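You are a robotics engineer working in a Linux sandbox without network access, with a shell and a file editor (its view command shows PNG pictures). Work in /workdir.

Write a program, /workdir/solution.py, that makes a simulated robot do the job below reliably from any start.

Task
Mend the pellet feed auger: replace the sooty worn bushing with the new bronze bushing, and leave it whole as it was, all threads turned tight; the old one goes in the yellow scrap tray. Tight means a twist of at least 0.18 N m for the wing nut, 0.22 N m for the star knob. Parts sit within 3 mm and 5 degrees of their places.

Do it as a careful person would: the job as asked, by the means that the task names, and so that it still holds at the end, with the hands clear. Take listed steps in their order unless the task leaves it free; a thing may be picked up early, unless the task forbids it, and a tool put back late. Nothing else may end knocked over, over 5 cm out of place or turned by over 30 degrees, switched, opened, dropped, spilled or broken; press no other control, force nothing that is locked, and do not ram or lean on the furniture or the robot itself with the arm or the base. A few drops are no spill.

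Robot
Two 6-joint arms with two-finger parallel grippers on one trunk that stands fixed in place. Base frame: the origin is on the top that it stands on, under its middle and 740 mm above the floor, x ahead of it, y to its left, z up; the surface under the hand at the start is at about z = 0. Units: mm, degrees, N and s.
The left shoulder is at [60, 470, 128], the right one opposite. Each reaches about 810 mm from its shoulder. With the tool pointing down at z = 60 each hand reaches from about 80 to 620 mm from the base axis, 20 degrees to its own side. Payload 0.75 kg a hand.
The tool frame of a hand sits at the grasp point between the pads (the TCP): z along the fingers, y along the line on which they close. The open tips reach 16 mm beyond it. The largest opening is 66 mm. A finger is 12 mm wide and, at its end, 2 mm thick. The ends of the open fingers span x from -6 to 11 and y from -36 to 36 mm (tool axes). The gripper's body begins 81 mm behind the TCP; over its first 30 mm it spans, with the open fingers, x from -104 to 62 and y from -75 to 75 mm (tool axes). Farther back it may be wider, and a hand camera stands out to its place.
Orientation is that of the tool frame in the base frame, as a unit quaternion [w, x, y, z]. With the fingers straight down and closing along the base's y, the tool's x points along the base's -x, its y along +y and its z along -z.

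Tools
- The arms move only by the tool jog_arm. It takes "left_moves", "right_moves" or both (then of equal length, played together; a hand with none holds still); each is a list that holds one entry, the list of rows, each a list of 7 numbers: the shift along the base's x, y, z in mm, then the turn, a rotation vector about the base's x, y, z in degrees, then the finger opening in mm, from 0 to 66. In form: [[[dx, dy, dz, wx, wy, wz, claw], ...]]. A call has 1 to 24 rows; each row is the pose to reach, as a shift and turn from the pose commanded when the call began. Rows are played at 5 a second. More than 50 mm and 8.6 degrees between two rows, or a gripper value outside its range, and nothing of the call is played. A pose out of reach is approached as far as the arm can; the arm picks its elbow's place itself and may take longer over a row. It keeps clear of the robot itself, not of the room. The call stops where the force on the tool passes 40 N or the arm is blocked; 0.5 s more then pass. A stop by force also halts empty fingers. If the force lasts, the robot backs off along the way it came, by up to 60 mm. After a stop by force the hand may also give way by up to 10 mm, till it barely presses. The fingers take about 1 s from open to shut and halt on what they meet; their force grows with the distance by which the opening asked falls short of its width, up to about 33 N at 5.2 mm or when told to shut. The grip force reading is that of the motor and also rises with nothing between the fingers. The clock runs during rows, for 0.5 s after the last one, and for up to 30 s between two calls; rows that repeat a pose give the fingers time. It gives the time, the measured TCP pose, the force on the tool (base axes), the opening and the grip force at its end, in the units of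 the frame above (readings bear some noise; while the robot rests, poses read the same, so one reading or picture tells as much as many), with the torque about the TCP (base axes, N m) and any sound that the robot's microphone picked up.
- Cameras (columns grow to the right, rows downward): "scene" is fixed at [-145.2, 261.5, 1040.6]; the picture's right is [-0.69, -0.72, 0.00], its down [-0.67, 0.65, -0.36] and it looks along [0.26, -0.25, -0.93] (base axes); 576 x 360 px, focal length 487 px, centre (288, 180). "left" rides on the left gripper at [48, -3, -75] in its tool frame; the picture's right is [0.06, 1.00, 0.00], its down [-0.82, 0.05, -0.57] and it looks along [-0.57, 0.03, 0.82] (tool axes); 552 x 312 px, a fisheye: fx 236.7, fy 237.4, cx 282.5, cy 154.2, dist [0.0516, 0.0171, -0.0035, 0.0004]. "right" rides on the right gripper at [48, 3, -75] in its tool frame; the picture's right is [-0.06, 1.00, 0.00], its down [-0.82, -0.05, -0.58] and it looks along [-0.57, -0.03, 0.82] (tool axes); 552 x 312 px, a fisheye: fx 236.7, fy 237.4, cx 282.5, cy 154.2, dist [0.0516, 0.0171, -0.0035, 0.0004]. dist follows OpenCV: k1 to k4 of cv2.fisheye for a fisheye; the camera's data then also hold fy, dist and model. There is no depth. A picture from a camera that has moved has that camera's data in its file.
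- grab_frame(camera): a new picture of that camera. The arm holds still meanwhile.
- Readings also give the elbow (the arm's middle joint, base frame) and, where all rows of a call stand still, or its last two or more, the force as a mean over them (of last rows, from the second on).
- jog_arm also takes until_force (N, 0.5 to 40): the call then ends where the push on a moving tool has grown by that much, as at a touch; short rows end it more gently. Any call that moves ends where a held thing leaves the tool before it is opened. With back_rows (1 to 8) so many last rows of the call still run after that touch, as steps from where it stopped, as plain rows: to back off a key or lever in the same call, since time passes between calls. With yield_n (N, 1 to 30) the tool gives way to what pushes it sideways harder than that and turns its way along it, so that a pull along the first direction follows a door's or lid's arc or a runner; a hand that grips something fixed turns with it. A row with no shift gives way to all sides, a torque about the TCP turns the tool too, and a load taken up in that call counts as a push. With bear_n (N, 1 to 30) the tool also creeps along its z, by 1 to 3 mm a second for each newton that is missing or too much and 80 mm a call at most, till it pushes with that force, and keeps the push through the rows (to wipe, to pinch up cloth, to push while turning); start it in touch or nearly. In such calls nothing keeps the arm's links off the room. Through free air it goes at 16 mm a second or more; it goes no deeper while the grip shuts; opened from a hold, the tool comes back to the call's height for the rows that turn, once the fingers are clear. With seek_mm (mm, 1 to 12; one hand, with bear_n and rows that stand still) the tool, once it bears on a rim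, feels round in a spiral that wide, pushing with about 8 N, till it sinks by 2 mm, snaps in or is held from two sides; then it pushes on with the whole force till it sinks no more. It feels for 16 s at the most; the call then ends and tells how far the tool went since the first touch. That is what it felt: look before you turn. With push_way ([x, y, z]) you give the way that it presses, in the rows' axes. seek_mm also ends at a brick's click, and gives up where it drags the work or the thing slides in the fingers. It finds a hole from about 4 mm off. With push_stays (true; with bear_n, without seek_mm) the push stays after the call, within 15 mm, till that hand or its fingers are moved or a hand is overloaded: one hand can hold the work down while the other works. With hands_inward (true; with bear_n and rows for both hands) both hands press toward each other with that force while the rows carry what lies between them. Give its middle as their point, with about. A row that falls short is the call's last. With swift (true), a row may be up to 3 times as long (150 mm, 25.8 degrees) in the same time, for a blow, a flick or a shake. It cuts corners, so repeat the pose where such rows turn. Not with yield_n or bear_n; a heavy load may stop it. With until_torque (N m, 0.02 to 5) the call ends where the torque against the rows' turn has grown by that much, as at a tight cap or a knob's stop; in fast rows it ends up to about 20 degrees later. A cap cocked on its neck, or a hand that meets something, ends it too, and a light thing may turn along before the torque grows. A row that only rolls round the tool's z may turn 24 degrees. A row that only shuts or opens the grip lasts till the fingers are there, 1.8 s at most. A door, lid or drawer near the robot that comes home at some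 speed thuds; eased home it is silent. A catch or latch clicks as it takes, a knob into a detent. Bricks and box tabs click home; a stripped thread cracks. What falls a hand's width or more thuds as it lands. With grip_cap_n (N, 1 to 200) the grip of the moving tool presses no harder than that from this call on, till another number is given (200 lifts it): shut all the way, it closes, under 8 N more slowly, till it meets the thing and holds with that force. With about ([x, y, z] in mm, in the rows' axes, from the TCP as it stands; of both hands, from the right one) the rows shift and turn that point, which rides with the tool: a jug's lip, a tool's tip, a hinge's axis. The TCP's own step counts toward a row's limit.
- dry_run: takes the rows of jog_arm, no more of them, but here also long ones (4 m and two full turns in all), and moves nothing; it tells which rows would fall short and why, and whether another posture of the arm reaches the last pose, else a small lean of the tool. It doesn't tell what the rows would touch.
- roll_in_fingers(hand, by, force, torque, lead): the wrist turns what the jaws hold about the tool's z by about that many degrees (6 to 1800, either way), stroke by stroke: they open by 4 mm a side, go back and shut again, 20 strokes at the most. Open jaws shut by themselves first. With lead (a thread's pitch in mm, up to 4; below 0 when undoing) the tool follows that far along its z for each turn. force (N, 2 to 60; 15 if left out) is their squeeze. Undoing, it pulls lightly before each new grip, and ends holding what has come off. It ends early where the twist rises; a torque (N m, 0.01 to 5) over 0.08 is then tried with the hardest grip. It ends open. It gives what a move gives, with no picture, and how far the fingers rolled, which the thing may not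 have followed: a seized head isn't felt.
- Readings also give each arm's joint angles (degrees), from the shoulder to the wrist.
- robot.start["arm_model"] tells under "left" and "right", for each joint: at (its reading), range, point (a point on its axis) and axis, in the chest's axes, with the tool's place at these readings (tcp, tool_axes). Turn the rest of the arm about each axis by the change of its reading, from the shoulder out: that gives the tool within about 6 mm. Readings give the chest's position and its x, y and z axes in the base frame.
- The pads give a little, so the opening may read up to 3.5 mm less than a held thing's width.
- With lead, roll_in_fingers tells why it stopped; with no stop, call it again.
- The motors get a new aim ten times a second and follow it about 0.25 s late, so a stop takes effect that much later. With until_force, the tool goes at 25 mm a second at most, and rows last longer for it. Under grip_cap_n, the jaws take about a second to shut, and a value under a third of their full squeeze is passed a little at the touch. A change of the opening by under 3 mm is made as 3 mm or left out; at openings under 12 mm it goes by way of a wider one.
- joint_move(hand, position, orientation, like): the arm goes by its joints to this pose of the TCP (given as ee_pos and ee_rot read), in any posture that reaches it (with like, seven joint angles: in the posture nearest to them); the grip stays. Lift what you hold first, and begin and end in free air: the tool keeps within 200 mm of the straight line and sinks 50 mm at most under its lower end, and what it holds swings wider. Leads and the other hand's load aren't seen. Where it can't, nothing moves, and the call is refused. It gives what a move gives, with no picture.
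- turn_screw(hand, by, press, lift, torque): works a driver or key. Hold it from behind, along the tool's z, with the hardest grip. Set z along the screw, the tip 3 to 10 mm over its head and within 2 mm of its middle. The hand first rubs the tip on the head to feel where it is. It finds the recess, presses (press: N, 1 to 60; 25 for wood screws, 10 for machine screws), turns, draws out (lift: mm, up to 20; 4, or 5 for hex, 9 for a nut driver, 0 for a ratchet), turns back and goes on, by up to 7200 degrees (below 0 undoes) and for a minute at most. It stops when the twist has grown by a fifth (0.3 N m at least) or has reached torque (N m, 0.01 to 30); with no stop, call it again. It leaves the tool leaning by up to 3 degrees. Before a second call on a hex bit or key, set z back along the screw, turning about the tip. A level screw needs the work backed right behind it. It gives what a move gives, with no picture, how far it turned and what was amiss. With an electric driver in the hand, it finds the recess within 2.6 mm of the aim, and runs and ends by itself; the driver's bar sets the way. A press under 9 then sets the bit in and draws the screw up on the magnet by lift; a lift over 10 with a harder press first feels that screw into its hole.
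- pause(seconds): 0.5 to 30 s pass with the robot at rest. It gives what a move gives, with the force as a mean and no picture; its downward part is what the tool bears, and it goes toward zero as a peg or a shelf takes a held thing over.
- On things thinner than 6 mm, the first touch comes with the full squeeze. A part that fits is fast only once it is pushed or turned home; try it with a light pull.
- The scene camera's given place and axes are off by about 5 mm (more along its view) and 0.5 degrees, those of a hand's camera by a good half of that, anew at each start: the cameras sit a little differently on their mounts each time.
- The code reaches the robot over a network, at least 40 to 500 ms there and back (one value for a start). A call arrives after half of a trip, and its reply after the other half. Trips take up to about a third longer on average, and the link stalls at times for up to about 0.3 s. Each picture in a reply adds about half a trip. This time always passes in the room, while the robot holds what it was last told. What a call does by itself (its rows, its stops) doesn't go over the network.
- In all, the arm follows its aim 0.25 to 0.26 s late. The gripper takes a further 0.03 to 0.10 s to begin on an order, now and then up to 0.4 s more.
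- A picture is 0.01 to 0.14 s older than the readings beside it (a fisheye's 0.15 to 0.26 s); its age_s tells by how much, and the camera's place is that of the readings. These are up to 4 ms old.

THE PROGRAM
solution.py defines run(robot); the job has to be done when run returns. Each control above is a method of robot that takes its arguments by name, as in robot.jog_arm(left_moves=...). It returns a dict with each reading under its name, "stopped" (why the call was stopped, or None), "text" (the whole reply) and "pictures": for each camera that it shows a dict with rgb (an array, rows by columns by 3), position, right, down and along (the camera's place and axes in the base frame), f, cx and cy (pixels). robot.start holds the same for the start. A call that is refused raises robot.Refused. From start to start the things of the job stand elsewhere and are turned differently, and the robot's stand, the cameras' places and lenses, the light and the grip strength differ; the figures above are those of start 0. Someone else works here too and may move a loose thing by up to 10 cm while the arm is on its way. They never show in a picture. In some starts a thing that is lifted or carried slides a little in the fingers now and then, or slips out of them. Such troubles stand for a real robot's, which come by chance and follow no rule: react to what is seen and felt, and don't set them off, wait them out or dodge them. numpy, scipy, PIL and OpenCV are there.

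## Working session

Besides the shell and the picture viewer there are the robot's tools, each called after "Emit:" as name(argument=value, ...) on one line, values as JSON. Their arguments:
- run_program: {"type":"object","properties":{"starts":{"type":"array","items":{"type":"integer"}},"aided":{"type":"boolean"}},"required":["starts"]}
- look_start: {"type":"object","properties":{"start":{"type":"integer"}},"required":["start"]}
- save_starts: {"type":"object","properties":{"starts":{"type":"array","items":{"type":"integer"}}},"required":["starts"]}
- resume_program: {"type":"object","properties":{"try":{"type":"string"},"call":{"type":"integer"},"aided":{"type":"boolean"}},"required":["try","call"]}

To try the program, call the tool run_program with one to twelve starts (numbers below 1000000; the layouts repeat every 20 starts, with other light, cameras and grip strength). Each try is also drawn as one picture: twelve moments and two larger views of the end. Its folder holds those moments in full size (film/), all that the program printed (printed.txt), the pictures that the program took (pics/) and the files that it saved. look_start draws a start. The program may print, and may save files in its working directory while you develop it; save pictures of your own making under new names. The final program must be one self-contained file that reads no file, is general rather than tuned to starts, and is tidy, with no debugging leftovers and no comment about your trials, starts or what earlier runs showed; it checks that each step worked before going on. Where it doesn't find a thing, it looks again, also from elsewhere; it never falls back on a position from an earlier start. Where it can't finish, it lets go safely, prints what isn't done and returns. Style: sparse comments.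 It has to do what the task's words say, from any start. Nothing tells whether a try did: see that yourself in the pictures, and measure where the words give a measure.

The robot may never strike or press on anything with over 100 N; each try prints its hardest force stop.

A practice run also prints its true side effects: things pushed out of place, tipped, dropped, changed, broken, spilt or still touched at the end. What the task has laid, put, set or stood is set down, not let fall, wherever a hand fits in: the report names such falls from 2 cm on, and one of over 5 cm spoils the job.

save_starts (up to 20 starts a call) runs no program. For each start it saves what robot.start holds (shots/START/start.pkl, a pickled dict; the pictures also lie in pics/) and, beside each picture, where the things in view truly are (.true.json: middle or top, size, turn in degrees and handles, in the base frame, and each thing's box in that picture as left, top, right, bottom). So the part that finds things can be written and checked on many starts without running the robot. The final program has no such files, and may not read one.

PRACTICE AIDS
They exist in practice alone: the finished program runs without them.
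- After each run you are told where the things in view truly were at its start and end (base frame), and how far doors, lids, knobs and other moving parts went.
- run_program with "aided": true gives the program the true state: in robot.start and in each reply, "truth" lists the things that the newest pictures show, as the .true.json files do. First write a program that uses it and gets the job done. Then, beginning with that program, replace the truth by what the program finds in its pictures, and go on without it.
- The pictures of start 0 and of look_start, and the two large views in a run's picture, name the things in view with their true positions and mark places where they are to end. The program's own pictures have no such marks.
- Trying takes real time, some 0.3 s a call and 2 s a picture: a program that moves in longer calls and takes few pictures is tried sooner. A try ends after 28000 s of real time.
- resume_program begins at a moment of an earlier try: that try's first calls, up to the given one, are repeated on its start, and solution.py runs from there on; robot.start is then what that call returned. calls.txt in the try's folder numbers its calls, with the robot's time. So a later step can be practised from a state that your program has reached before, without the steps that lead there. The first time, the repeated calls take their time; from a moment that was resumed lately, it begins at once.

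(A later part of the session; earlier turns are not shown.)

```bash
cd /workdir && cat src/10_geom.py src/20_vision.py src/30_model.py
```

```text
"""Mends the pellet feed auger: strips it, swaps the bushing and builds it up again."""
import collections
import functools
import itertools

import cv2
import numpy as np
from scipy.spatial.transform import Rotation

X, Y, Z = np.eye(3)
DOWN = np.diag([-1.0, 1.0, -1.0])


def rot(w):
    return cv2.Rodrigues(np.radians(np.asarray(w, float)))[0]


def rotvec(R):
    return Rotation.from_matrix(R).as_rotvec(degrees=True)


def pose(R=np.eye(3), p=(0, 0, 0)):
    T = np.eye(4)
    T[:3, :3], T[:3, 3] = R, p
    return T


def inv(T):
    return pose(T[:3, :3].T, -T[:3, :3].T @ T[:3, 3])


def carry(T, P):
    return np.asarray(P, float) @ T[:3, :3].T + T[:3, 3]


def carry_all(poses, P):
    return np.asarray(P, float) @ poses[:, :3, :3].transpose(0, 2, 1) + poses[:, None, :3, 3]


def nudge(T, d):
    """T, or a stack of poses, shifted by d[:3] and turned by d[3:] about its own origin, in its parent's axes."""
    T = np.array(T)
    T[..., :3, :3] = rot(d[3:]) @ T[..., :3, :3]
    T[..., :3, 3] += d[:3]
    return T


def gap(A, B):
    """The nudge that takes B to A."""
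    return np.r_[A[:3, 3] - B[:3, 3], rotvec(A[:3, :3] @ B[:3, :3].T)]


def raised(T, dz):
    return pose(p=Z * dz) @ T


def rolled(T, angle):
    return T @ pose(rot(Z * angle))


def upright(p, yaw=0.0):
    return pose(rot(Z * yaw), p)


def hand_pose(p, yaw, lean=0.0):
    """Fingers down at p; a positive lean takes the wrist away from the camera's side."""
    return pose(rot(Z * yaw) @ rot(Y * lean) @ DOWN, p)


def yaw_of(T):
    return np.degrees(np.arctan2(-T[0, 1], T[1, 1]))


def heading(v):
    return np.degrees(np.arctan2(v[1], v[0]))


def tilt_of(T):
    return np.degrees(np.arccos(np.clip(T[2, 2], -1, 1)))


def wrap(a, period=360.0):
    return (a + period / 2) % period - period / 2


def norm(v):
    return float(np.linalg.norm(v))


class Chain:
    """The joint chain of one arm, as the motors read it."""

    def __init__(self, model, chest):
        self.live = [i for i, a in enumerate(model["axis"]) if norm(a) > 0.5]
        self.at = np.array(model["at"])[self.live]
        self.points = np.array(model["point"])[self.live] + chest
        axes = np.array(model["axis"])[self.live]
        self.axes = axes / np.linalg.norm(axes, axis=1)[:, None]
        self.limits = np.array(model["range"], float)[self.live]
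        self.tool = pose(Rotation.from_matrix(np.array(model["tool_axes"]).T).as_matrix(), np.array(model["tcp"]) + chest)
        tool, axes, points = self.links(np.zeros(6))
        self.sense = np.sign(axes[0, 2])
        self.bones = points[2] - points[1], norm(points[4] - points[2]), norm(tool[:3, 3] - points[4])

    def links(self, q):
        """The tool's pose, and each joint's axis and a point on it."""
        R, p, axes, points = np.eye(3), np.zeros(3), np.zeros((6, 3)), np.zeros((6, 3))
        for i, turn in enumerate(q - self.at):
            axes[i], points[i] = R @ self.axes[i], R @ self.points[i] + p
            R = R @ rot(self.axes[i] * turn)
            p = points[i] - R @ self.points[i]
        return pose(R, p) @ self.tool, axes, points

    def forward(self, q):
        return self.links(q)[0]

    def inverse(self, goals):
        """Joint angles for a stack of poses, with the elbow up; one that is too far gets a stretched elbow."""
        upper, fore, hand = self.bones
        x, y, z = (goals[:, :3, 3] - hand * goals[:, :3, 2] - self.points[1]).T
        crook, upper = np.arctan2(upper[0], upper[2]), norm(upper)
        bend = np.arccos(np.clip((x * x + y * y + z * z - upper ** 2 - fore ** 2) / (2 * upper * fore), -1, 1))
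        swing = np.arctan2(y, x)
        stoop = np.arctan2(np.hypot(x, y), z) - np.arctan2(fore * np.sin(bend), upper + fore * np.cos(bend))
        M = Rotation.from_euler("ZY", np.c_[swing, stoop + bend]).inv().as_matrix() @ goals[:, :3, :3]
        return np.degrees(np.c_[self.sense * swing, stoop - crook, bend + crook, self.sense * np.arctan2(M[:, 1, 2], M[:, 0, 2]),
                                np.arccos(np.clip(M[:, 2, 2], -1, 1)), self.sense * np.arctan2(M[:, 2, 1], -M[:, 2, 0])])

    def solve(self, goal, q):
        """Joint angles near q for the goal, or None."""
        q = np.array(q, float)
        for _ in range(25):
            T, axes, points = self.links(q)
            e = gap(goal, T)
            if np.abs(e).max() < 0.01:
                return q
            J = np.vstack([np.radians(np.cross(axes, T[:3, 3] - points).T), axes.T])
            step = np.linalg.solve(J.T @ J + 1e-4 * np.eye(6), J.T @ e)
            q += step * min(1.0, 25 / np.abs(step[:5]).max())
        return None


FINGER = np.array([(-34, 9, -72), (-22.4, 5.7, -40), (-2, 0, 16), (7.7, 0, 16), (7.7, 2.1, 16), (14.8, 17.4, -20),
                   (20, 19, -24), (20, 75, -24), (0, 95, -60), (-34, 60, -72)])
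FINGER_EDGES = [((5.4, 0.06, 15.95), (-2.0, 0.06, 16.02), np.linspace(0.1, 0.75, 6)),
                ((-2.0, 0.06, 16.02), (-22.45, 5.73, -40), np.linspace(0.08, 0.9, 22)),
                ((15.94, 19.81, -25), (7.72, 2.1, 16), np.linspace(0.25, 0.92, 16))]


class View:
    """One picture with its lens."""

    MARGIN = 32

    def __init__(self, picture):
        self.rgb = picture["rgb"]
        self.height, self.width = self.rgb.shape[:2]
        self.f = np.array([picture["f"], picture.get("fy", picture["f"])])
        self.c = np.array([picture["cx"], picture["cy"]]) - 0.5
        self.k = picture.get("dist")
        axes = np.array([picture["right"], picture["down"], picture["along"]]).T
        self.read = pose(Rotation.from_matrix(axes).as_matrix(), picture["position"])
        self.pose = self.read
        self.lab = cv2.GaussianBlur(cv2.cvtColor(self.rgb.astype(np.float32) / 255, cv2.COLOR_RGB2LAB), (0, 0), 0.6)
        self.masked = np.zeros((self.height, self.width), bool)

    def pixels(self, P, camera=None):
        C = carry(inv(self.pose if camera is None else camera), P)
        if self.k is None:
            return C[..., :2] / np.maximum(C[..., 2:], 1e-3) * self.f + self.c
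        r = np.hypot(C[..., 0], C[..., 1]) + 1e-9
        t = np.arctan2(r, C[..., 2])
        return C[..., :2] * (t * self.stretch(t) / r)[..., None] * self.f + self.c

    def stretch(self, t):
        t2, k = t * t, self.k
        return 1 + t2 * (k[0] + t2 * (k[1] + t2 * (k[2] + t2 * k[3])))

    def rays(self, uv):
        """Unit rays in the camera's own axes."""
        m = (np.asarray(uv, float) - self.c) / self.f
        r = np.hypot(m[..., 0], m[..., 1]) + 1e-9
        t = np.arctan(r)
        if self.k is not None:
            for _ in range(8):
                t = r / self.stretch(t)
        return np.concatenate([m * (np.sin(t) / r)[..., None], np.cos(t)[..., None]], -1)

    def on_level(self, uv, z):
        d = self.rays(uv) @ self.pose[:3, :3].T
        return self.pose[:3, 3] + d * ((z - self.pose[2, 3]) / np.minimum(d[..., 2:], -1e-3))

    def sample(self, uv, image=None):
        uv = np.atleast_2d(uv).astype(np.float32)
        flat = uv.reshape(-1, uv.shape[-2], 2)
        out = cv2.remap(self.lab if image is None else image, flat[..., 0], flat[..., 1], cv2.INTER_CUBIC,
                        borderMode=cv2.BORDER_REPLICATE)
        return out.reshape(uv.shape[:-1] + out.shape[2:])

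    def clear(self, uv):
        i = np.round(uv).astype(int)
        ok = (i[..., 0] >= 0) & (i[..., 0] < self.width) & (i[..., 1] >= 0) & (i[..., 1] < self.height)
        ok[ok] = ~self.masked[i[ok][:, 1], i[ok][:, 0]]
        return ok

    def mask_fingers(self, mount, opening):
        t = np.linspace(0, 1, 8, endpoint=False)[:, None, None]
        outline = (FINGER + t * (np.roll(FINGER, -1, 0) - FINGER)).transpose(1, 0, 2).reshape(-1, 3) + Y * opening / 2
        mask = np.zeros((self.height, self.width), np.uint8)
        for side in (-1, 1):
            cv2.fillPoly(mask, [np.round(self.pixels(outline * (1, side, 1), mount)).astype(np.int32)], 1)
        rows, cols = np.mgrid[:self.height, :self.width]
        mask[np.hypot(cols - self.c[0], rows - self.c[1]) > 1.13 * self.f[0]] = 1
        mask[[0, -1]] = 1
        self.masked = cv2.dilate(mask, np.ones((5, 5), np.uint8)) > 0

    def project_edges(self, P, along, camera):
        uv = self.pixels(P, camera)
        t = self.pixels(P + 0.2 * along, camera) - uv
        length = np.linalg.norm(t, axis=1) + 1e-9
        return uv, np.c_[t[:, 1], -t[:, 0]] / length[:, None], length * 5

    def edges_near(self, uv, normal, reach, rising=False):
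        """Offsets and strengths of the three strongest edges along each normal."""
        t = np.arange(-reach - 1, reach + 1.1, 0.5)
        line = uv[:, None] + t[None, :, None] * normal[:, None]
        side = np.c_[-normal[:, 1], normal[:, 0]][:, None]
        profile = sum(self.sample(line + k * side) for k in (-1, 0, 1)) / 3
        slope = profile[:, 2:] - profile[:, :-2]
        g = np.maximum(slope[..., 0], 0) if rising else np.linalg.norm(slope, axis=2)
        a, b, c = g[:, :-2], g[:, 1:-1], g[:, 2:]
        peak = np.where((b > a) & (b >= c), b, 0)
        offset = t[2:-2] + 0.25 * (a - c) / np.minimum(a - 2 * b + c, -1e-6)
        best = np.argsort(-peak, 1)[:, :3]
        return np.take_along_axis(offset, best, 1), np.take_along_axis(peak, best, 1)

    def contrasts(self):
        """For each of 12 directions, how much of an edge lies across it at each pixel."""
        gx, gy = (cv2.Sobel(self.lab, cv2.CV_32F, i, 1 - i) / 8 for i in (1, 0))
        maps = []
        for a in np.arange(12) * np.pi / 12:
            c, s = np.cos(a), np.sin(a)
            g = np.clip(np.linalg.norm(gx * c + gy * s, axis=2) - np.linalg.norm(gy * c - gx * s, axis=2), 0, None)
            g = np.where(self.masked, 0.1, g / (g + 2)).astype(np.float32)
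            maps.append(np.pad(cv2.GaussianBlur(g, (0, 0), 1.5), self.MARGIN, constant_values=0.1))
        return maps

    def best_turn(self, P, along, camera, reach):
        """The turn of the camera, by up to reach pixels, that lays these edges on the most contrast."""
        uv, normal, _ = self.project_edges(P, along, camera)
        bins = np.round(np.arctan2(normal[:, 1], normal[:, 0]) / np.pi * 12).astype(int) % 12
        size, middle = 2 * reach + 1, np.median(uv, 0)
        score = sum(self.contrasts[k][y:y + size, x:x + size] for k, (x, y) in zip(bins, np.round(uv).astype(int) + self.MARGIN - reach))
        y, x = np.unravel_index(score.argmax(), score.shape)
        return pose(rot(np.degrees(np.cross(self.rays(middle + (x - reach, y - reach)), self.rays(middle)))))


class Solid:
    """An upright prism: a round one, or one over a polygon. Plain solids hide edges but offer none."""

    def __init__(self, z0, z1, centre=(0, 0), radius=None, outline=None, plain=False, bore=0.0, rims=(0, 1), uprights=True):
        self.z, self.centre, self.radius, self.bore = (z0, z1), np.array(centre, float), radius, bore
        self.outline = None if outline is None else np.array(outline, float) + self.centre
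        self.plain, self.rims, self.uprights = plain, rims, uprights

    def edges(self, eye, step):
        points, along = [], []

        def line(a, b):
            a, b = np.array(a, float), np.array(b, float)
            n = max(1, round(norm(b - a) / step))
            points.append(a + (np.arange(n)[:, None] + 0.5) / n * (b - a))
            along.append(np.tile((b - a) / norm(b - a), (n, 1)))

        def circle(radius, z):
            a = np.linspace(0, 2 * np.pi, max(12, int(2 * np.pi * radius / step)), endpoint=False)
            points.append(np.c_[self.centre + radius * np.c_[np.cos(a), np.sin(a)], 0 * a + z])
            along.append(np.c_[-np.sin(a), np.cos(a), 0 * a])

        for z in (self.z[i] for i in self.rims):
            if self.outline is None:
                circle(self.radius, z)
            else:
                for a, b in zip(self.outline, np.roll(self.outline, -1, 0)):
                    line((*a, z), (*b, z))
        if self.bore:
            circle(self.bore, self.z[int(eye[2] > self.z[0])])
        corners = self.outline
        if corners is None:
            d = eye[:2] - self.centre
            a = np.arctan2(d[1], d[0]) + np.array([-1, 1]) * np.arccos(min(1, self.radius / (norm(d) + 1e-6)))
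            corners = self.centre + self.radius * np.c_[np.cos(a), np.sin(a)]
        for c in corners if self.uprights else ():
            line((*c, self.z[0]), (*c, self.z[1]))
        return np.vstack(points), np.vstack(along)

    def points(self, step=6.0):
        """Points all over its walls and its top."""
        if self.outline is None:
            a = np.linspace(0, 2 * np.pi, max(8, int(2 * np.pi * self.radius / step)), endpoint=False)
            rim = self.centre + self.radius * np.c_[np.cos(a), np.sin(a)]
        else:
            rim = np.vstack([np.linspace(a, b, 1 + int(norm(b - a) / step), endpoint=False)
                             for a, b in zip(self.outline, np.roll(self.outline, -1, 0))])
        top = np.mgrid[rim[:, 0].min():rim[:, 0].max():step * 1.5, rim[:, 1].min():rim[:, 1].max():step * 1.5].reshape(2, -1).T
        if self.outline is None:
            top = top[np.linalg.norm(top - self.centre, axis=1) < self.radius]
        levels = np.linspace(*self.z, 2 + int((self.z[1] - self.z[0]) / step / 2))
        return np.vstack([np.c_[xy, np.full(len(xy), z)] for xy, z in [(top, self.z[1]), *((rim, z) for z in levels)]])

    def hides(self, P, eye, skin=0.3):
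        D = eye - P
        D = np.where(np.abs(D) < 1e-6, 1e-6, D)
        a, b = (self.z[0] + skin - P[:, 2]) / D[:, 2], (self.z[1] - skin - P[:, 2]) / D[:, 2]
        near, far = np.maximum(np.minimum(a, b), 0), np.minimum(np.maximum(a, b), 1)
        if self.radius is None:
            a = (self.outline.min(0) + skin - P[:, :2]) / D[:, :2]
            b = (self.outline.max(0) - skin - P[:, :2]) / D[:, :2]
            return np.minimum(far, np.maximum(a, b).min(1)) > np.maximum(near, np.minimum(a, b).max(1))
        o = P[:, :2] - self.centre
        A, B = (D[:, :2] ** 2).sum(1), (o * D[:, :2]).sum(1)
        root = np.sqrt(np.maximum(B * B - A * ((o * o).sum(1) - (self.radius - skin) ** 2), 0))
        return np.minimum(far, (root - B) / A) > np.maximum(near, (-root - B) / A)


class Wire:
    """An edge that hides nothing."""

    plain = False

    def __init__(self, points):
        self.points = np.array(points, float)

    def edges(self, eye, step):
        along = np.gradient(self.points, axis=0)
        return self.points, along / np.linalg.norm(along, axis=1)[:, None]

    def hides(self, P, eye, skin):
        return np.zeros(len(P), bool)


def ring(radius, z0, z1, centre=(0, 0), **options):
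    """A round solid of which only the top rim shows."""
    return Solid(z0, z1, centre, radius, rims=(1,), uprights=False, **options)


def block(x0, x1, y0, y1, z0, z1, **options):
    return Solid(z0, z1, outline=[(x0, y0), (x1, y0), (x1, y1), (x0, y1)], **options)


def lobed(count, radius, depth, points):
    a = np.linspace(0, 2 * np.pi, count * points, endpoint=False)
    return (radius - depth * (1 - np.cos(count * a)) / 2)[:, None] * np.c_[np.cos(a), np.sin(a)]


def rounded(x, y, radius):
    a = np.radians([0, 45, 90])
    corner = np.c_[x - radius + radius * np.cos(a), y - radius + radius * np.sin(a)]
    return np.vstack([corner, corner[::-1] * (-1, 1), -corner, corner[::-1] * (1, -1)])


def seen_edges(view, solids, camera, others=(), step=2.0):
    """Edge points of the solids that this camera sees; others are (solids, their pose in the same frame)."""
    eye = camera[:3, 3]
    P, along = (np.vstack(a) for a in zip(*(s.edges(eye, step) for s in solids if not s.plain)))
    uv, normal, length = view.project_edges(P, along, camera)
    ok = view.clear(uv) & (length > 0.2)
    for shape, T in [(solids, np.eye(4)), *others]:
        local, local_eye = carry(inv(T), P), carry(inv(T), eye)
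        for s in shape:
            ok &= ~s.hides(local, local_eye, 0.3 if shape is solids else -0.5)
    return P[ok], along[ok]


def fit_edges(view, edges, camera_at, prior, reaches, noise=1.2, rising=False, start=0.0):
    """Fits the parameters d of camera_at(d) so that edges(camera) meet the picture's.

    Gives d, its covariance, the share of edge points that were met, and their number."""
    d, weight = np.zeros(len(prior)) + start, np.linalg.inv(prior)
    spread, share, count = prior, 0.0, 0
    for reach in reaches:
        camera = camera_at(d)
        P, along = edges(camera)
        if len(P) < 8:
            return d, prior, 0.0, 0
        uv, normal, _ = view.project_edges(P, along, camera)
        offset, strength = view.edges_near(uv, normal, reach, rising)
        w = np.clip((strength - 1) / 5, 0, 1) / (1 + (offset / max(reach / 3, 0.6)) ** 2) ** 2
        e, w = offset[np.arange(len(P)), w.argmax(1)], w.max(1)
        J = np.array([((view.pixels(P, camera_at(d + 0.01 * unit)) - uv) * normal).sum(1) * 100 for unit in np.eye(len(d))]).T
        spread = np.linalg.inv(J.T @ (J * w[:, None]) / noise ** 2 + weight)
        d = d + spread @ (J.T @ (w * e) / noise ** 2 - weight @ d)
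        share, count = float(np.mean((np.abs(e) < 0.9) & (w > 0.08))), len(P)
    return d, spread, share, count


def fit_part(view, shape, guess, spread, reaches, others=(), camera=None, step=1.5):
    """The pose near the guess at which the shape's edges meet the picture's, and the share that do."""
    camera = view.pose if camera is None else camera
    around = [(solids, inv(guess) @ T) for solids, T in others]
    d, _, share, _ = fit_edges(view, lambda eye: seen_edges(view, shape, eye, around, step),
                               lambda d: inv(nudge(guess, d)) @ camera, spread, reaches, 0.8)
    return nudge(guess, d), share


def slide_into_place(view, shape, guess, reach):
    """The guess, slid along the table to where the shape's edges best meet the picture's."""
    camera = inv(guess) @ view.pose
    P, along = seen_edges(view, shape, camera)
    if len(P) < 8:
        return guess
    middle = carry(guess, P.mean(0))
    uv = view.pixels(middle, view.pose @ view.best_turn(P, along, camera, reach))
    return pose(p=view.on_level(uv, middle[2]) - middle) @ guess


def cloud(solids):
    return np.vstack([s.points() for s in solids])


class Kind:
    """How a part looks and is held: pinch is the pads' height over its foot, period the turn between like grips.

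    Fallen gives the same pinch and width for a part that has tipped over, rests the tilts and spins at which it can lie."""

    def __init__(self, edges, bulk, pinch, width, period, pitch=0.0, travel=0.0, fallen=None, rests=()):
        self.edges, self.bulk, self.points = edges, bulk, cloud(bulk)
        self.low, self.high = self.points.min(0), self.points.max(0)
        self.pinch, self.width, self.period, self.pitch, self.travel = pinch, width, period, pitch, travel
        self.fallen, self.rests = fallen, [(0, 0), *rests]

    def grip(self, T):
        """The pinch, the width and the opening to come with, for the part at T."""
        pinch, width = self.fallen if tilt_of(T) > 30 else (self.pinch, self.width)
        return pinch, width, min(66.0, width + 20)

    def laid(self, tilt, spin=0.0):
        """Its pose on the table when tilted so far, with its pinch over the origin."""
        T = pose(rot(Y * tilt) @ rot(Z * spin))
        body = cloud([s for s in self.bulk if s.radius] or self.bulk)
        return nudge(T, np.r_[-self.grip(T)[0] * T[0, 2], 0, -carry(T, body)[:, 2].min(), 0, 0, 0])

    def holds(self, T, step, lean, along, cant):
        """Poses of a hand, in the frame of the part at T, that leans so far ahead and cants so far sideways."""
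        pinch, tilt, turns = self.grip(T)[0], tilt_of(T), np.arange(0, 360, step)
        if tilt < 30:
            lift = (abs(lean) / 15 if self.pitch else max(-lean, 0) / 11) + abs(cant) / 3
            point = pose(rot(X * cant), (along, 0, pinch + lift))
            hands = [T @ point @ hand_pose((0, 0, 0), turn, lean) for turn in turns]
        else:
            point = np.maximum(carry(T, Z * pinch), (-np.inf, -np.inf, 5 + abs(lean) / 12))
            yaws = yaw_of(T) + turns if tilt > 150 else heading(T[:3, 2]) + np.array([0, 180])
            hands = [hand_pose(point, yaw, lean) for yaw in yaws]
        return inv(T) @ np.array(hands) @ pose(p=-Z * PADS)


PADS = 12.0  # how far beyond the TCP the pads pinch
# The auger's frame: origin on the table under the shaft, x along the plate. Its chute may be on either side.
STUD = 55.0
STUD_THREAD, STUD_TOP, SHOULDER, SHAFT_THREAD, SHAFT_TOP = 116.0, 128.0, 136.0, 150.0, 164.0
HOUSING = [block(-85.4, 85.4, -60.3, 60.3, 0, 4), Solid(4, 80, radius=30.5, rims=()), block(-70, 70, -36, 36, 80, 94),
           block(-23.1, 23.1, -74.5, 74.5, 20, 61.3, plain=True), ring(10.4, 93, 94),
           *(ring(4.7, 4, 9.5, (70.2 * i, 45.2 * j)) for i in (-1, 1) for j in (-1, 1)),
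           *(ring(6.85, 94, 106, (STUD * i, 0)) for i in (-1, 1)),
           *(Solid(106, STUD_TOP, (STUD * i, 0), 3, plain=True) for i in (-1, 1)),
           Solid(94, SHOULDER, radius=6, plain=True), Solid(SHOULDER, SHAFT_TOP, radius=4, plain=True)]
HOUSING_POINTS = cloud(HOUSING)
SEATED_PLATE = block(-70, 70, -20, 20, 106, 116)
TRAY = [ring(None, 0, 25, outline=rounded(64.5, 49.5, 8))]
TRAY_POINTS = cloud([block(-65, 65, -50, -45, 0, 25), block(-65, 65, 45, 50, 0, 25),
                     block(-65, -60, -50, 50, 0, 25), block(60, 65, -50, 50, 0, 25)])
TRAY_FLOOR = 4.0
ROBOT_POINTS = np.vstack([cloud([Solid(0, 30, radius=45), Solid(0, 150, radius=25)]),
                          *(Solid(0, z, (60, y), r).points(10) for y in (-470, 470) for z, r in ((30, 100), (170, 50)))])
# How each is spotted from afar: a colour, the level and half sizes of its patch, and the shape.
AUGER_MARK = "red", 113, (70, 20), HOUSING + [SEATED_PLATE]
TRAY_MARK = "yellow", 15, (65, 50), TRAY

ARC = np.radians(np.linspace(20, 170, 12))
BUSHING = Kind([Solid(12, 24, radius=17, bore=6.4), Solid(0, 12, radius=10, rims=(0,))],
               [Solid(12, 24, radius=17), Solid(0, 12, radius=10)], 19, 32, 15,
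               fallen=(18, 32), rests=((60, 0), (90, 0), (180, 0)))
PLATE = Kind([block(-70, 70, -20, 20, 0, 10), ring(6.8, 0, 10), *(ring(3.45, 0, 10, (STUD * i, 0)) for i in (-1, 1))],
             [block(-70, 70, -20, 20, 0, 10)], 5.5, 39.5, 180)
NUT = Kind([ring(7.04, 0, 11, bore=3.1),
            *(Wire(np.c_[i * (12 + 5.1 * np.cos(ARC)), 0 * ARC + 1.76 * j, 13.6 + 6.2 * np.sin(ARC)]) for i in (-1, 1) for j in (-1, 1))],
           [Solid(0, 11, radius=7), block(-17, 17, -2, 2, 4, 20)], 7.5, 12.5, 180, pitch=1.0, travel=6.3,
           fallen=(13.6, 32), rests=((90, 72), (90, 108)))
GEAR = Kind([ring(24, 0, 14, outline=lobed(24, 28, 3.6, 2), bore=4.3)], [Solid(0, 14, radius=28)], 6, 53.2, 15,
            fallen=(7, 53.2), rests=((90, 0),))
KNOB = Kind([ring(14, 15, 28.5, outline=lobed(6, 16.85, 3.05, 10)), Solid(0, 15, radius=8, plain=True)],
            [Solid(15, 28.5, radius=17), Solid(0, 15, radius=8)], 20.5, 30, 60, pitch=1.25, travel=8.0,
            fallen=(21.7, 31), rests=((64, 30), (90, 30), (180, 0)))


class Part:
    """One part. Its pose is in the auger's frame while it is on its pin, else in the base frame, or None if not known.

    Its gates are the heights at which it may catch on its way down the pin, each with the play that it has there."""

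    def __init__(self, name, kind, seat, gates, colour=None, pinned=True):
        self.name, self.kind, self.seat, self.gates, self.colour = name, kind, upright(seat), gates, colour
        self.top = gates[0][0]
        self.pinned, self.pose, self.last_seen = pinned, self.seat if pinned else None, None
        self.lifted_at = 0.0

    def tilt(self):
        """How it lies, or lay before it was lifted."""
        return self.lifted_at if self.pose is None else tilt_of(self.pose)

    def lose(self, T):
        self.pinned, self.pose, self.last_seen = False, None, T[:3, 3]
```

```bash
cd /workdir && cat src/40_robot.py src/50_plan.py
```

```text
class Trouble(Exception):
    pass


class Calibration:
    """Kalman filter for the auger's place and, per arm, joint offsets, camera mount, base and local error."""

    def __init__(self):
        arm = np.r_[0.6, 0.6, 0.6, 2.5, 2.5, 2.5, [3.0] * 3, [0.35] * 3, [1.5] * 3, [0.4] * 3, [0.1] * 3]
        self.x = np.zeros(3 + 2 * len(arm))
        self.P = np.diag(np.r_[1.0, 1.0, 1.0, arm, arm] ** 2)
        self.first = {"left": 3, "right": 3 + len(arm)}
        self.local_spread = arm[15:] ** 2

    def auger(self, x=None):
        x = self.x if x is None else x
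        return upright((x[0], x[1], 0), x[2])

    def suppose(self, T):
        """Starts anew from a rough place of the auger."""
        self.x[:3] = *T[:2, 3], yaw_of(T)
        self.P[:3], self.P[:, :3] = 0, 0
        self.P[:3, :3] = np.diag([22.0, 22.0, 5.0]) ** 2

    def age(self, hand, distance):
        """The local error fades as the hand moves on."""
        i = np.arange(15, 21) + self.first[hand]
        keep = np.exp(-distance / 150)
        self.x[i] *= keep
        self.P[i] *= keep
        self.P[:, i] *= keep
        self.P[i, i] += (1 - keep ** 2) * self.local_spread + self.local_spread * 0.05

    def observe(self, predict, fit):
        """predict(x) gives a camera pose; fit(pose, covariance) gives its correction and covariance, or None."""
        T = predict(self.x)
        H = np.array([gap(predict(self.x + 0.01 * unit), T) * 100 for unit in np.eye(len(self.x))]).T
        S = H @ self.P @ H.T + np.diag([0.1] * 3 + [0.03] * 3) ** 2
        found = fit(T, S)
        if found is None:
            return False
        d, spread = found
        K = self.P @ H.T @ np.linalg.inv(S)
        step = K @ d
        self.x = self.x + step
        self.x = self.x + K @ (H @ step - gap(predict(self.x), T))
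        self.P = self.P - K @ (S - spread) @ K.T
        return True


class Arm:
    """One arm, moved in true poses: the readings corrected by the calibration."""

    # Short of the robot's own body, of a wall behind the shoulder, of the stretched elbow and of the wrist's flip.
    LIMITS = np.array([(-76, 76), (-18, 68), (27, 170), (-120, 120), (9, 123.5), (-171, 171)])
    HOME = np.array([0.0, -12, 80, 0, 112, 0])
    EASE = np.array([1.5, 5, 22, 10, 10, 10])
    FRICTION = np.array([0.15, 0.25, 0.55, 0.22, 0.28, 0.25])

    def __init__(self, robot, name, calibration):
        self.robot, self.name, self.cal = robot, name, calibration
        start = robot.start
        self.chain = Chain(start["arm_model"][name], np.array(start["chest position"]))
        self.shoulder = self.chain.points[1]
        self.side = np.sign(self.shoulder[1])
        self.take(start)
        self.lens = inv(self.chain.forward(self.q)) @ View(start["pictures"][name]).read
        self.claw = 66.0
        self.learned = np.zeros((2, 6))
        self.lag = self.band(self.q).mean(0)
        self.adrift, self.calibrated = True, False
        self.load, self.grasp, self.shunned = None, None, []
        self.last_look = self.tool

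    def take(self, reply):
        w, x, y, z = reply[self.name + "_ee_rot"]
        read = pose(Rotation.from_quat([x, y, z, w]).as_matrix(), reply[self.name + "_ee_pos"])
        coarse = np.array(reply[self.name + "_joint angles"])[self.chain.live]
        fine = self.chain.solve(read, coarse)
        self.q = coarse if fine is None else fine
        self.opening = reply[self.name + "_opening"]
        self.twist = -np.dot(reply[self.name + "_torque"], read[:3, 2])
        return reply

    def errors(self, x=None):
        first = self.cal.first[self.name]
        return (self.cal.x if x is None else x)[first:first + 21]

    def tool_at(self, q, x=None):
        e = self.errors(x)
        return nudge(self.chain.forward(q + e[:6]), e[15:] + np.r_[e[12:15], 0, 0, 0])

    def mount(self, x=None):
        return nudge(self.lens, self.errors(x)[6:12])

    @property
    def tool(self):
        return self.tool_at(self.q)

    def as_read(self, goal):
        e = self.errors()
        return nudge(goal, -e[15:] - np.r_[e[12:15], 0, 0, 0])

    def joints(self, goal, q):
        """The joint readings near q that put the true tool at the goal, or None."""
        q = self.chain.solve(self.as_read(goal), q + self.errors()[:6])
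        return None if q is None else q - self.errors()[:6]

    def postures(self, goals):
        return self.chain.inverse(self.as_read(goals)) - self.errors()[:6]

    def reach(self, goal, spare=0.0):
        """The joint readings for the goal, or None if they are beyond the limits."""
        q = self.postures(goal[None])[0]
        return q if self.strain(q) <= 1 + spare else None

    def strain(self, q):
        """0 well within the joints' limits, 1 at the nearest one."""
        return np.maximum(0, (1 - np.minimum(q - self.LIMITS[:, 0], self.LIMITS[:, 1] - q) / self.EASE).max(-1))

    def band(self, q):
        """Command less reading of each joint as it turns down and as it turns up: its sag, less and plus its friction."""
        T, axes, points = self.chain.links(q)
        masses, load = np.array([points[2], points[4], T[:3, 3]]), np.zeros(6)
        for i in (1, 2):
            load[i] = axes[i] @ np.cross((0.6, 0.6, 0.4) @ (masses - points[i]), Z) / 500
        friction = self.FRICTION + (0, 0.5 * abs(load[1]), 0, 0, 0, 0)
        return 0.92 * load + np.array([-friction, friction]) + self.learned

    def send(self, rows, claw=None, **options):
        """Plays rows and keeps track of how far the command leads the joints."""
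        claws = np.broadcast_to(self.claw if claw is None else claw, len(rows))
        poses = [np.eye(4), *(nudge(np.eye(4), row) for row in rows)]
        if any(norm(d[:3]) > 49 or norm(d[3:]) > 8.4 for d in map(gap, poses[1:], poses)):
            options["swift"] = True
        moves = [[float(v) for v in (*row, c)] for row, c in zip(rows, claws)]
        aim = nudge(self.chain.forward(self.q + self.lag), rows[-1])
        reply = self.take(self.robot.jog_arm(**{self.name + "_moves": [moves]}, **options))
        self.claw = float(claws[-1])
        q = self.chain.solve(aim, self.q)
        if q is None or reply["stopped"] or "out of reach" in reply["text"]:
            self.lag, self.adrift = self.band(self.q).mean(0), True
        else:
            self.lag = q - self.q
        return reply

    def resync(self):
        """In free air: orders the pose that the arm is in, so that the command is known again."""
        aim = self.q + self.band(self.q).mean(0)
        T = self.chain.forward(aim)
        x, y, z, w = Rotation.from_matrix(T[:3, :3]).as_quat().tolist()
        try:
            self.take(self.robot.joint_move(hand=self.name, position=T[:3, 3].tolist(), orientation=[w, x, y, z]))
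        except self.robot.Refused:
            return
        self.lag, self.adrift = aim - self.q, False

    def rest(self, seconds=0.5):
        before = self.q
        self.take(self.robot.pause(seconds=seconds))
        self.lag = self.lag + before - self.q

    def play(self, targets, claw=None, eager=1.0, learn=0.0, **options):
        """Plays joint targets, each joint led by its friction in the way that it goes. In free air it can learn that lead."""
        start, q, rows = self.chain.forward(self.q + self.lag), self.q, []
        low, high = self.band(q)
        way = np.clip(2 * (self.lag - low) / np.maximum(high - low, 0.1) - 1, -1, 1)
        for new in targets:
            way = np.clip(way + (new - q) * 14, -1, 1)
            q = new
            low, high = self.band(q)
            rows.append(gap(self.chain.forward(q + (low + high + (high - low) * way * eager) / 2), start))
        reply = self.send(rows, claw, **options)
        if learn and not self.adrift:
            shares = np.clip([0.5 - way, 0.5 + way], 0, 1)
            self.learned = np.clip(self.learned + learn * shares * np.clip(q - self.q, -0.5, 0.5), -0.7, 0.7)
        return reply

    def follow(self, goals, claw=None, **options):
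        targets = [self.q]
        for goal in goals:
            targets.append(self.joints(goal, targets[-1]))
            if targets[-1] is None:
                raise Trouble("a pose is out of reach")
        return self.play(targets[1:], claw, **options)

    def move(self, goal, speed=15.0, claw=None, **options):
        """Goes straight to the goal, by so many mm a row."""
        here = self.tool
        d = gap(goal, here)
        n = int(np.clip(np.ceil(max(norm(d[:3]) / speed, norm(d[3:]) / 7)), 1, 24))
        return self.follow([nudge(here, d * (i + 1) / n) for i in range(n)], claw, **options)

    def travel(self, way, claw=None):
        """Goes through these joint poses, with a soft start and end."""
        way = np.vstack([self.q, way])
        shifts = np.linalg.norm(np.diff([self.tool_at(q)[:3, 3] for q in way], axis=0), axis=1)
        rows = np.r_[0, np.cumsum(np.maximum(shifts / 30, (np.abs(np.diff(way, axis=0)) / (6, 6, 6, 6, 6, 13)).max(1)) + 1e-6)]
        t = np.linspace(0, 1, int(np.clip(np.ceil(rows[-1]), 1, 24)) + 1)[1:]
        t = (t - 0.4 * np.sin(2 * np.pi * t) / (2 * np.pi)) * rows[-1]
        return self.play(np.transpose([np.interp(t, rows, joint) for joint in way.T]), claw, learn=0.25)

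    def settle(self, goal, side=0.7, height=1.5, tries=3):
        for _ in range(tries):
            e = gap(goal, self.tool)
            if norm(e[:2]) < side and abs(e[2]) < height and norm(e[3:]) < 1:
                return
            self.move(goal, 8, learn=0.6)

    def arrive(self, goal, side=0.8, height=1.0):
        """As settle, for a pose that nothing should keep the hand from."""
        self.settle(goal, side, height, 4)
        e = gap(goal, self.tool)
        if norm(e[:2]) > 3.5 or abs(e[2]) > 4.5:
            self.adrift = True
            raise Trouble("the fingers are held up")

    def approach(self, goal):
        self.move(goal, 10, learn=0.6)
        self.arrive(goal)

    def grip(self, claw):
        return self.send([np.zeros(6)], claw)

    def release(self):
        """Stops pushing, then opens the fingers a little."""
        self.play([self.q, self.q], (self.claw, min(66, self.opening + 14)), eager=0)

    def look(self):
        self.rest()
        view = View(self.robot.grab_frame(camera=self.name)["pictures"][self.name])
        q = self.chain.solve(view.read @ inv(self.lens), self.q)
        view.q, view.opening = self.q if q is None else q, self.opening
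        moved = gap(self.tool, self.last_look)
        self.cal.age(self.name, norm(moved[:3]) + norm(moved[3:]))
        self.last_look = self.tool
        self.place(view)
        return view

    def camera(self, view, x=None):
        return self.tool_at(view.q, x) @ self.mount(x)

    def place(self, view):
        view.pose = self.camera(view)
        view.tool = self.tool_at(view.q)
        view.mask_fingers(self.mount(), view.opening)

    def fit_fingers(self, view):
        """Finds the camera's true place on the hand from the outline of the open fingers."""
        points, along = [], []
        for side in (-1, 1):
            for a, b, t in FINGER_EDGES:
                a, b = ((np.array(v) + Y * view.opening / 2) * (1, side, 1) for v in (a, b))
                points.append(a + t[:, None] * (b - a))
                along.append(np.tile(-side * (b - a) / norm(b - a), (len(t), 1)))
        edges = np.vstack(points), np.vstack(along)

        def fit(T, S):
            normal = view.project_edges(*edges, T)[1]
            shifts = np.mgrid[-11:12, -11:12, -11:12].reshape(3, -1).T * np.sqrt(np.diag(S)[:3]) / 3
            uv = view.pixels(edges[0] - shifts[:, None], T)
            finger, beside = (view.sample(uv + k * normal)[..., 0] for k in (-2, 2))
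            shift = shifts[np.clip(beside - finger, 0, 35).sum(1).argmax()]
            d, spread, share, _ = fit_edges(view, lambda _: edges, lambda d: nudge(T, d), S, (5, 5, 4, 3, 2, 2), 0.6,
                                            rising=True, start=np.r_[shift, 0, 0, 0])
            return (d, spread + np.diag([0.15] * 3 + [0.0] * 3) ** 2) if share > 0.7 else None

        ok = self.cal.observe(self.mount, fit)
        self.place(view)
        return ok

    def fit_auger(self, view, shape, others=(), wide=False, guess=None):
        """Corrects the calibration by the auger's edges; others are (solids, pose in the auger's frame)."""
        def edges(camera):
            return seen_edges(view, shape, camera, others, 2.5)

        def fit(T, S):
            start = T if guess is None else guess
            for reach in (32, 6) if wide else ():
                P, along = edges(start)
                if len(P) < 60:
                    return None
                start = start @ view.best_turn(P, along, start, reach)
            reaches = (9, 9, 7, 7, 5, 5, 4, 3, 3, 2, 2, 2) if wide else (4, 3, 3, 2, 2)
            d, spread, view.share, view.count = fit_edges(view, edges, lambda d: nudge(start, d), S, reaches)
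            return (gap(nudge(start, d), T), spread) if view.share > 0.55 and view.count > 60 else None

        view.share = view.count = 0
        ok = self.cal.observe(lambda x: inv(self.cal.auger(x)) @ self.camera(view, x), fit)
        self.place(view)
        return ok


Places = collections.namedtuple("Places", "costs poses rise")
HAND_BOXES = [((-104, -75, -135), (62, 75, -81)), ((20, -25, -100), (66, 25, -62)), ((-55, -55, -245), (55, 55, -135))]
HAND_CORNERS = np.array([(x, y, high[2]) for low, high in HAND_BOXES for x in (low[0], high[0]) for y in (low[1], high[1])])
KNUCKLES = [(-10, -30, -40), (-10, 30, -40)]
STROKE_OPEN = 45.0
CHANCE = np.random.default_rng(0)
SWEEP = np.array([1, 1, 1, 0.5, 0.5, 0.2])  # how much each joint moves the hand


def outside(P, low, high):
    return np.maximum(np.subtract(low, P), P - high).max(1)


def clearance(tool, opening, points, kind=None, grasp=None):
    """How far the hand, and what it holds, stays from the points and the hand's body from the table."""
    near = points[np.abs(points - tool[:3, 3] + 110 * tool[:3, 2]).max(1) < 200]
    room = carry(tool, HAND_CORNERS)[:, 2].min() - 8
    if len(near):
        P = carry(inv(tool), near)
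        x, y, back = P[:, 0], np.abs(P[:, 1]) - opening / 2, 16 - P[:, 2]
        fingers = np.max([-2 - 0.365 * back - x, x - 7.7 - 0.2 * back, -y, y - 2.1 - 0.43 * back, -back, back - 97], 0)
        room = min(room, fingers.min(), *(outside(P, *box).min() - 5 for box in HAND_BOXES))
        if kind is not None:
            room = min(room, outside(carry(inv(grasp), P), kind.low, kind.high).min())
    return room


def forearm_clearance(arm, q, points):
    tall = points[points[:, 2] > 110]
    elbow, wrist = arm.chain.links(q)[2][[2, 4]]
    t = np.clip((tall - wrist) @ (elbow - wrist) / norm(elbow - wrist) ** 2, 0, 1)
    return np.linalg.norm(tall - wrist - t[:, None] * (elbow - wrist), axis=1).min(initial=500) - 45


def hump(lean, share):
    """How far a leaning hand rises on its way back, so that the lower finger stays clear."""
    return 0.45 * abs(lean) * np.sin(np.pi * share)


def lean_of(tool):
    return 180 - tilt_of(tool)


class Planner:
    """Rates poses and ways of one arm among obstacle points."""

    def __init__(self, arm, points):
        self.arm, self.points, self.known = arm, points, {}

    def strains(self, tools, opening, rise, strokes):
        """What it costs the arm to work at each of these poses and rise from it, or inf; strokes turn half a round from there."""
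        arm = self.arm
        # A hold that is already taken gets some leeway.
        spare, dip = (0.3, 5) if arm.load else (0.0, 1)
        q = arm.postures(tools)
        strain = np.maximum(arm.strain(q), arm.strain(arm.postures(raised(tools, rise))))
        from_base = np.maximum(np.abs(carry_all(tools, KNUCKLES) - arm.shoulder * (1, 1, 0)) - Z * 80, 0)
        strain = np.maximum(strain, (185 - np.linalg.norm(from_base, axis=2).min(1)) / 32)
        tips = carry_all(tools, [(x, y * opening / 2, 16) for x in (-2, 7.7) for y in (-1, 1)])
        fine = (strain <= 1 + spare) & (tips[..., 2].min(1) > -dip) & (carry_all(tools, HAND_CORNERS)[..., 2].min(1) > 8.5)
        if strokes:
            fine &= np.abs(q[:, 5] + 180 * arm.chain.sense) < arm.LIMITS[5, 1]
        return np.where(fine, strain + np.abs(q[:, 5]) / 600, np.inf)

    def crowding(self, tool, opening, rise, strokes):
        """What the things around such a pose add to its cost."""
        if any(norm(d[:3]) < 45 and norm(d[3:]) < 25 for d in (gap(raised(tool, rise), T) for T in self.arm.shunned)):
            return np.inf
        poses = [(raised(tool, dz), opening) for dz in np.linspace(0, rise, 4)]
        if strokes:
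            poses += [(raised(rolled(tool, 180 * t), hump(lean_of(tool), t)), STROKE_OPEN) for t in np.linspace(0, 1, 13)]
        room = min(12, forearm_clearance(self.arm, self.arm.postures(tool[None])[0], self.points))
        for T, gape in poses:
            room = min(room, clearance(T, gape, self.points))
            if room < 0.5:
                return np.inf
        return 1.5 * (1 - room / 12)

    def cheapest(self, tools, extras, work, bound=np.inf, count=1):
        """So many of the poses, as (cost, index), that cost least and less than bound; work is (opening, rise, strokes)."""
        least, found = extras + self.strains(tools, *work), []
        for i in np.argsort(least)[:150]:
            if least[i] >= bound:
                break
            key = (np.round(tools[i, :3] * (100, 100, 100, 1)).astype(int).tobytes(), work)
                self.known[key] = self.crowding(tools[i], *work)
            if least[i] + self.known[key] < bound:
                found = sorted([*found, (least[i] + self.known[key], i)])[:count]
                bound = found[-1][0] if len(found) == count else bound
        return found

    def placing(self, kind, grasp, opening, places, bound=np.inf):
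        """The cheapest of the places for a part held so, as (cost, pose); the pose is None if there is none."""
        costs, poses, rise = places
        if len(poses) and tilt_of(poses[0]) % 179 > 1:
            # A tilted part is spun about its axis till the fingers close level.
            poses = np.vstack([rolled(poses, yaw_of(inv(grasp)) + turn) for turn in (0, 180)])
            costs = np.tile(costs, 2)
        strokes = kind.pitch > 0 and bool((poses[:, 2, 3] > 100).any())
        for cost, i in self.cheapest(poses @ inv(grasp), costs, (opening, rise, strokes), bound) if len(poses) else ():
            return cost, poses[i]
        return np.inf, None

    def hold(self, kind, source, rise, places, strokes=False, step=15):
        """The cheapest hold on a part at source with which it also gets to one of the places, or None."""
        if not len(places.poses):
            return None
        best, opening = (np.inf, None), kind.grip(source)[2]
        slant = abs(tilt_of(source) - tilt_of(places.poses[0])) / 2
        leans = range(-52, 53, 4) if slant > 10 else range(-42, 43, 6)
        ways = itertools.product(leans, *(((0, 15, -15, 30, -30), (0, 6, -6)) if kind is PLATE else ((0,), (0,))))
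        ways = [(abs(abs(lean) - slant) / 9 + 0.4 * (lean < 0) + abs(along) / 10 + abs(cant) / 3, lean, along, cant) for lean, along, cant in ways]
        for base, *way in sorted(ways):
            if base >= best[0]:
                break
            holds = kind.holds(source, step if strokes or kind.period == 15 else kind.period, *way)
            for first, i in self.cheapest(source @ holds, base, (opening, rise, strokes), best[0], 4):
                second, _ = self.placing(kind, inv(holds[i]), opening, places, best[0] - first)
                best = min(best, (first + second, holds[i]), key=lambda option: option[0])
        if best[1] is None and step > 5 and (strokes or kind is BUSHING):
            return self.hold(kind, source, rise, places, strokes, 5)
        return best[1]

    def place_for_load(self, places):
        arm = self.arm
        return self.placing(arm.load.kind, arm.grasp, min(66.0, round(arm.opening) + 20), places)[1]

    def room_at(self, q, opening):
        arm = self.arm
        tool, kind = arm.tool_at(q), arm.load and arm.load.kind
        lowest = carry(tool @ arm.grasp, kind.points)[:, 2].min() if kind else tool[2, 3] - 16
        return min(lowest, clearance(tool, opening, self.points, kind, arm.grasp), forearm_clearance(arm, q, self.points))

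    def ascent(self, q, opening):
        """Joint poses, with their heights, that lead up from q, sidestepping where the arm or the room asks for it."""
        arm, way = self.arm, []
        while True:
            tool = arm.tool_at(q)
            way.append((tool[2, 3], q))
            inward = (arm.shoulder - tool[:3, 3] + 200 * tool[:3, 2]) * (1, 1, 0)
            best = -np.inf, None
            for step, turn in [(0, 0), *((step, turn) for step in (18, 36) for turn in (0, 60, -60, 120, -120, 180))]:
                if tool[2, 3] > 340 or best[0] > 20 - step / 6:
                    break
                new = arm.reach(pose(tool[:3, :3], tool[:3, 3] + rot(Z * turn) @ inward / norm(inward) * step + Z * 40),
                                spare=max(0, arm.strain(q) - 1) + 0.2)
                if new is not None:
                    new[5] = q[5] + wrap(new[5] - q[5])
                    best = max(best, (min(21, self.room_at(new, opening)) - step / 6, new), key=lambda option: option[0])
            q = best[1]
            if q is None:
                return way

    def rooms(self, way, opening):
        """The room at small steps along a way of joint poses."""
        for a, b in zip(way, way[1:]):
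            for q in np.linspace(a, b, 2 + int((np.abs(b - a) * SWEEP).max() / 1.2)):
                yield self.room_at(q, opening)

    def detour(self, goal, opening, margin):
        """Legs that lead to the goal by two poses picked from a scatter around the way's ends, or None."""
        def free(*way):
            return all(room >= margin for room in self.rooms(way, opening))

        def handy(q):
            tool = self.arm.tool_at(q)
            return lean_of(tool) < 50 and (np.abs(tool[:3, 3]) < (500, 560, 400)).all() and self.room_at(q, opening) > margin + 12

        start, scatter = self.arm.q, CHANCE.normal(size=(400, 6)) * (22, 10, 22, 15, 20, 25)
        firsts, lasts = ([q for q in np.clip([Arm.HOME, *(end + scatter)], *Arm.LIMITS.T) if handy(q) and free(end, q)] for end in (start, goal))
        ways = sorted(([start, a, b, goal] for a in firsts for b in lasts), key=lambda way: np.linalg.norm(np.diff(way, axis=0) * SWEEP, axis=1).sum())
        return next(([[q] for q in way[1:]] for way in ways[:100] + ways[100::1 + len(ways) // 300] if free(*way[1:3])), None)

    def route(self, goal, opening):
        """Legs, each a list of joint poses, that lead to the goal over everything in between; none if there is no way."""
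        start = self.arm.q
        wanted = min(20, self.room_at(start, opening) - 1, self.room_at(goal, opening) - 1)
        best = min(self.rooms([start, goal], opening)), [[goal]]
        ascents = [] if best[0] >= wanted else [self.ascent(q, opening) for q in (start, goal)]
        for height, via in [*((height, []) for height in range(130, 371, 40)), (250, [Arm.HOME]), (370, [Arm.HOME])]:
            if best[0] >= wanted:
                break
            up, down = ([q for i, (z, q) in enumerate(way) if not i or z < height + 20] for way in ascents)
            room = min(self.rooms(up + via + down[::-1], opening))
            if room > best[0] + 1:
                best = room, [leg for leg in (up[1:], via, down[-1:], down[-2::-1]) if leg]
        for margin in (min(wanted, 12), min(wanted, 4)):
            legs = best[1] if best[0] >= margin else self.detour(goal, opening, margin)
            if legs:
                return legs
        return []
```

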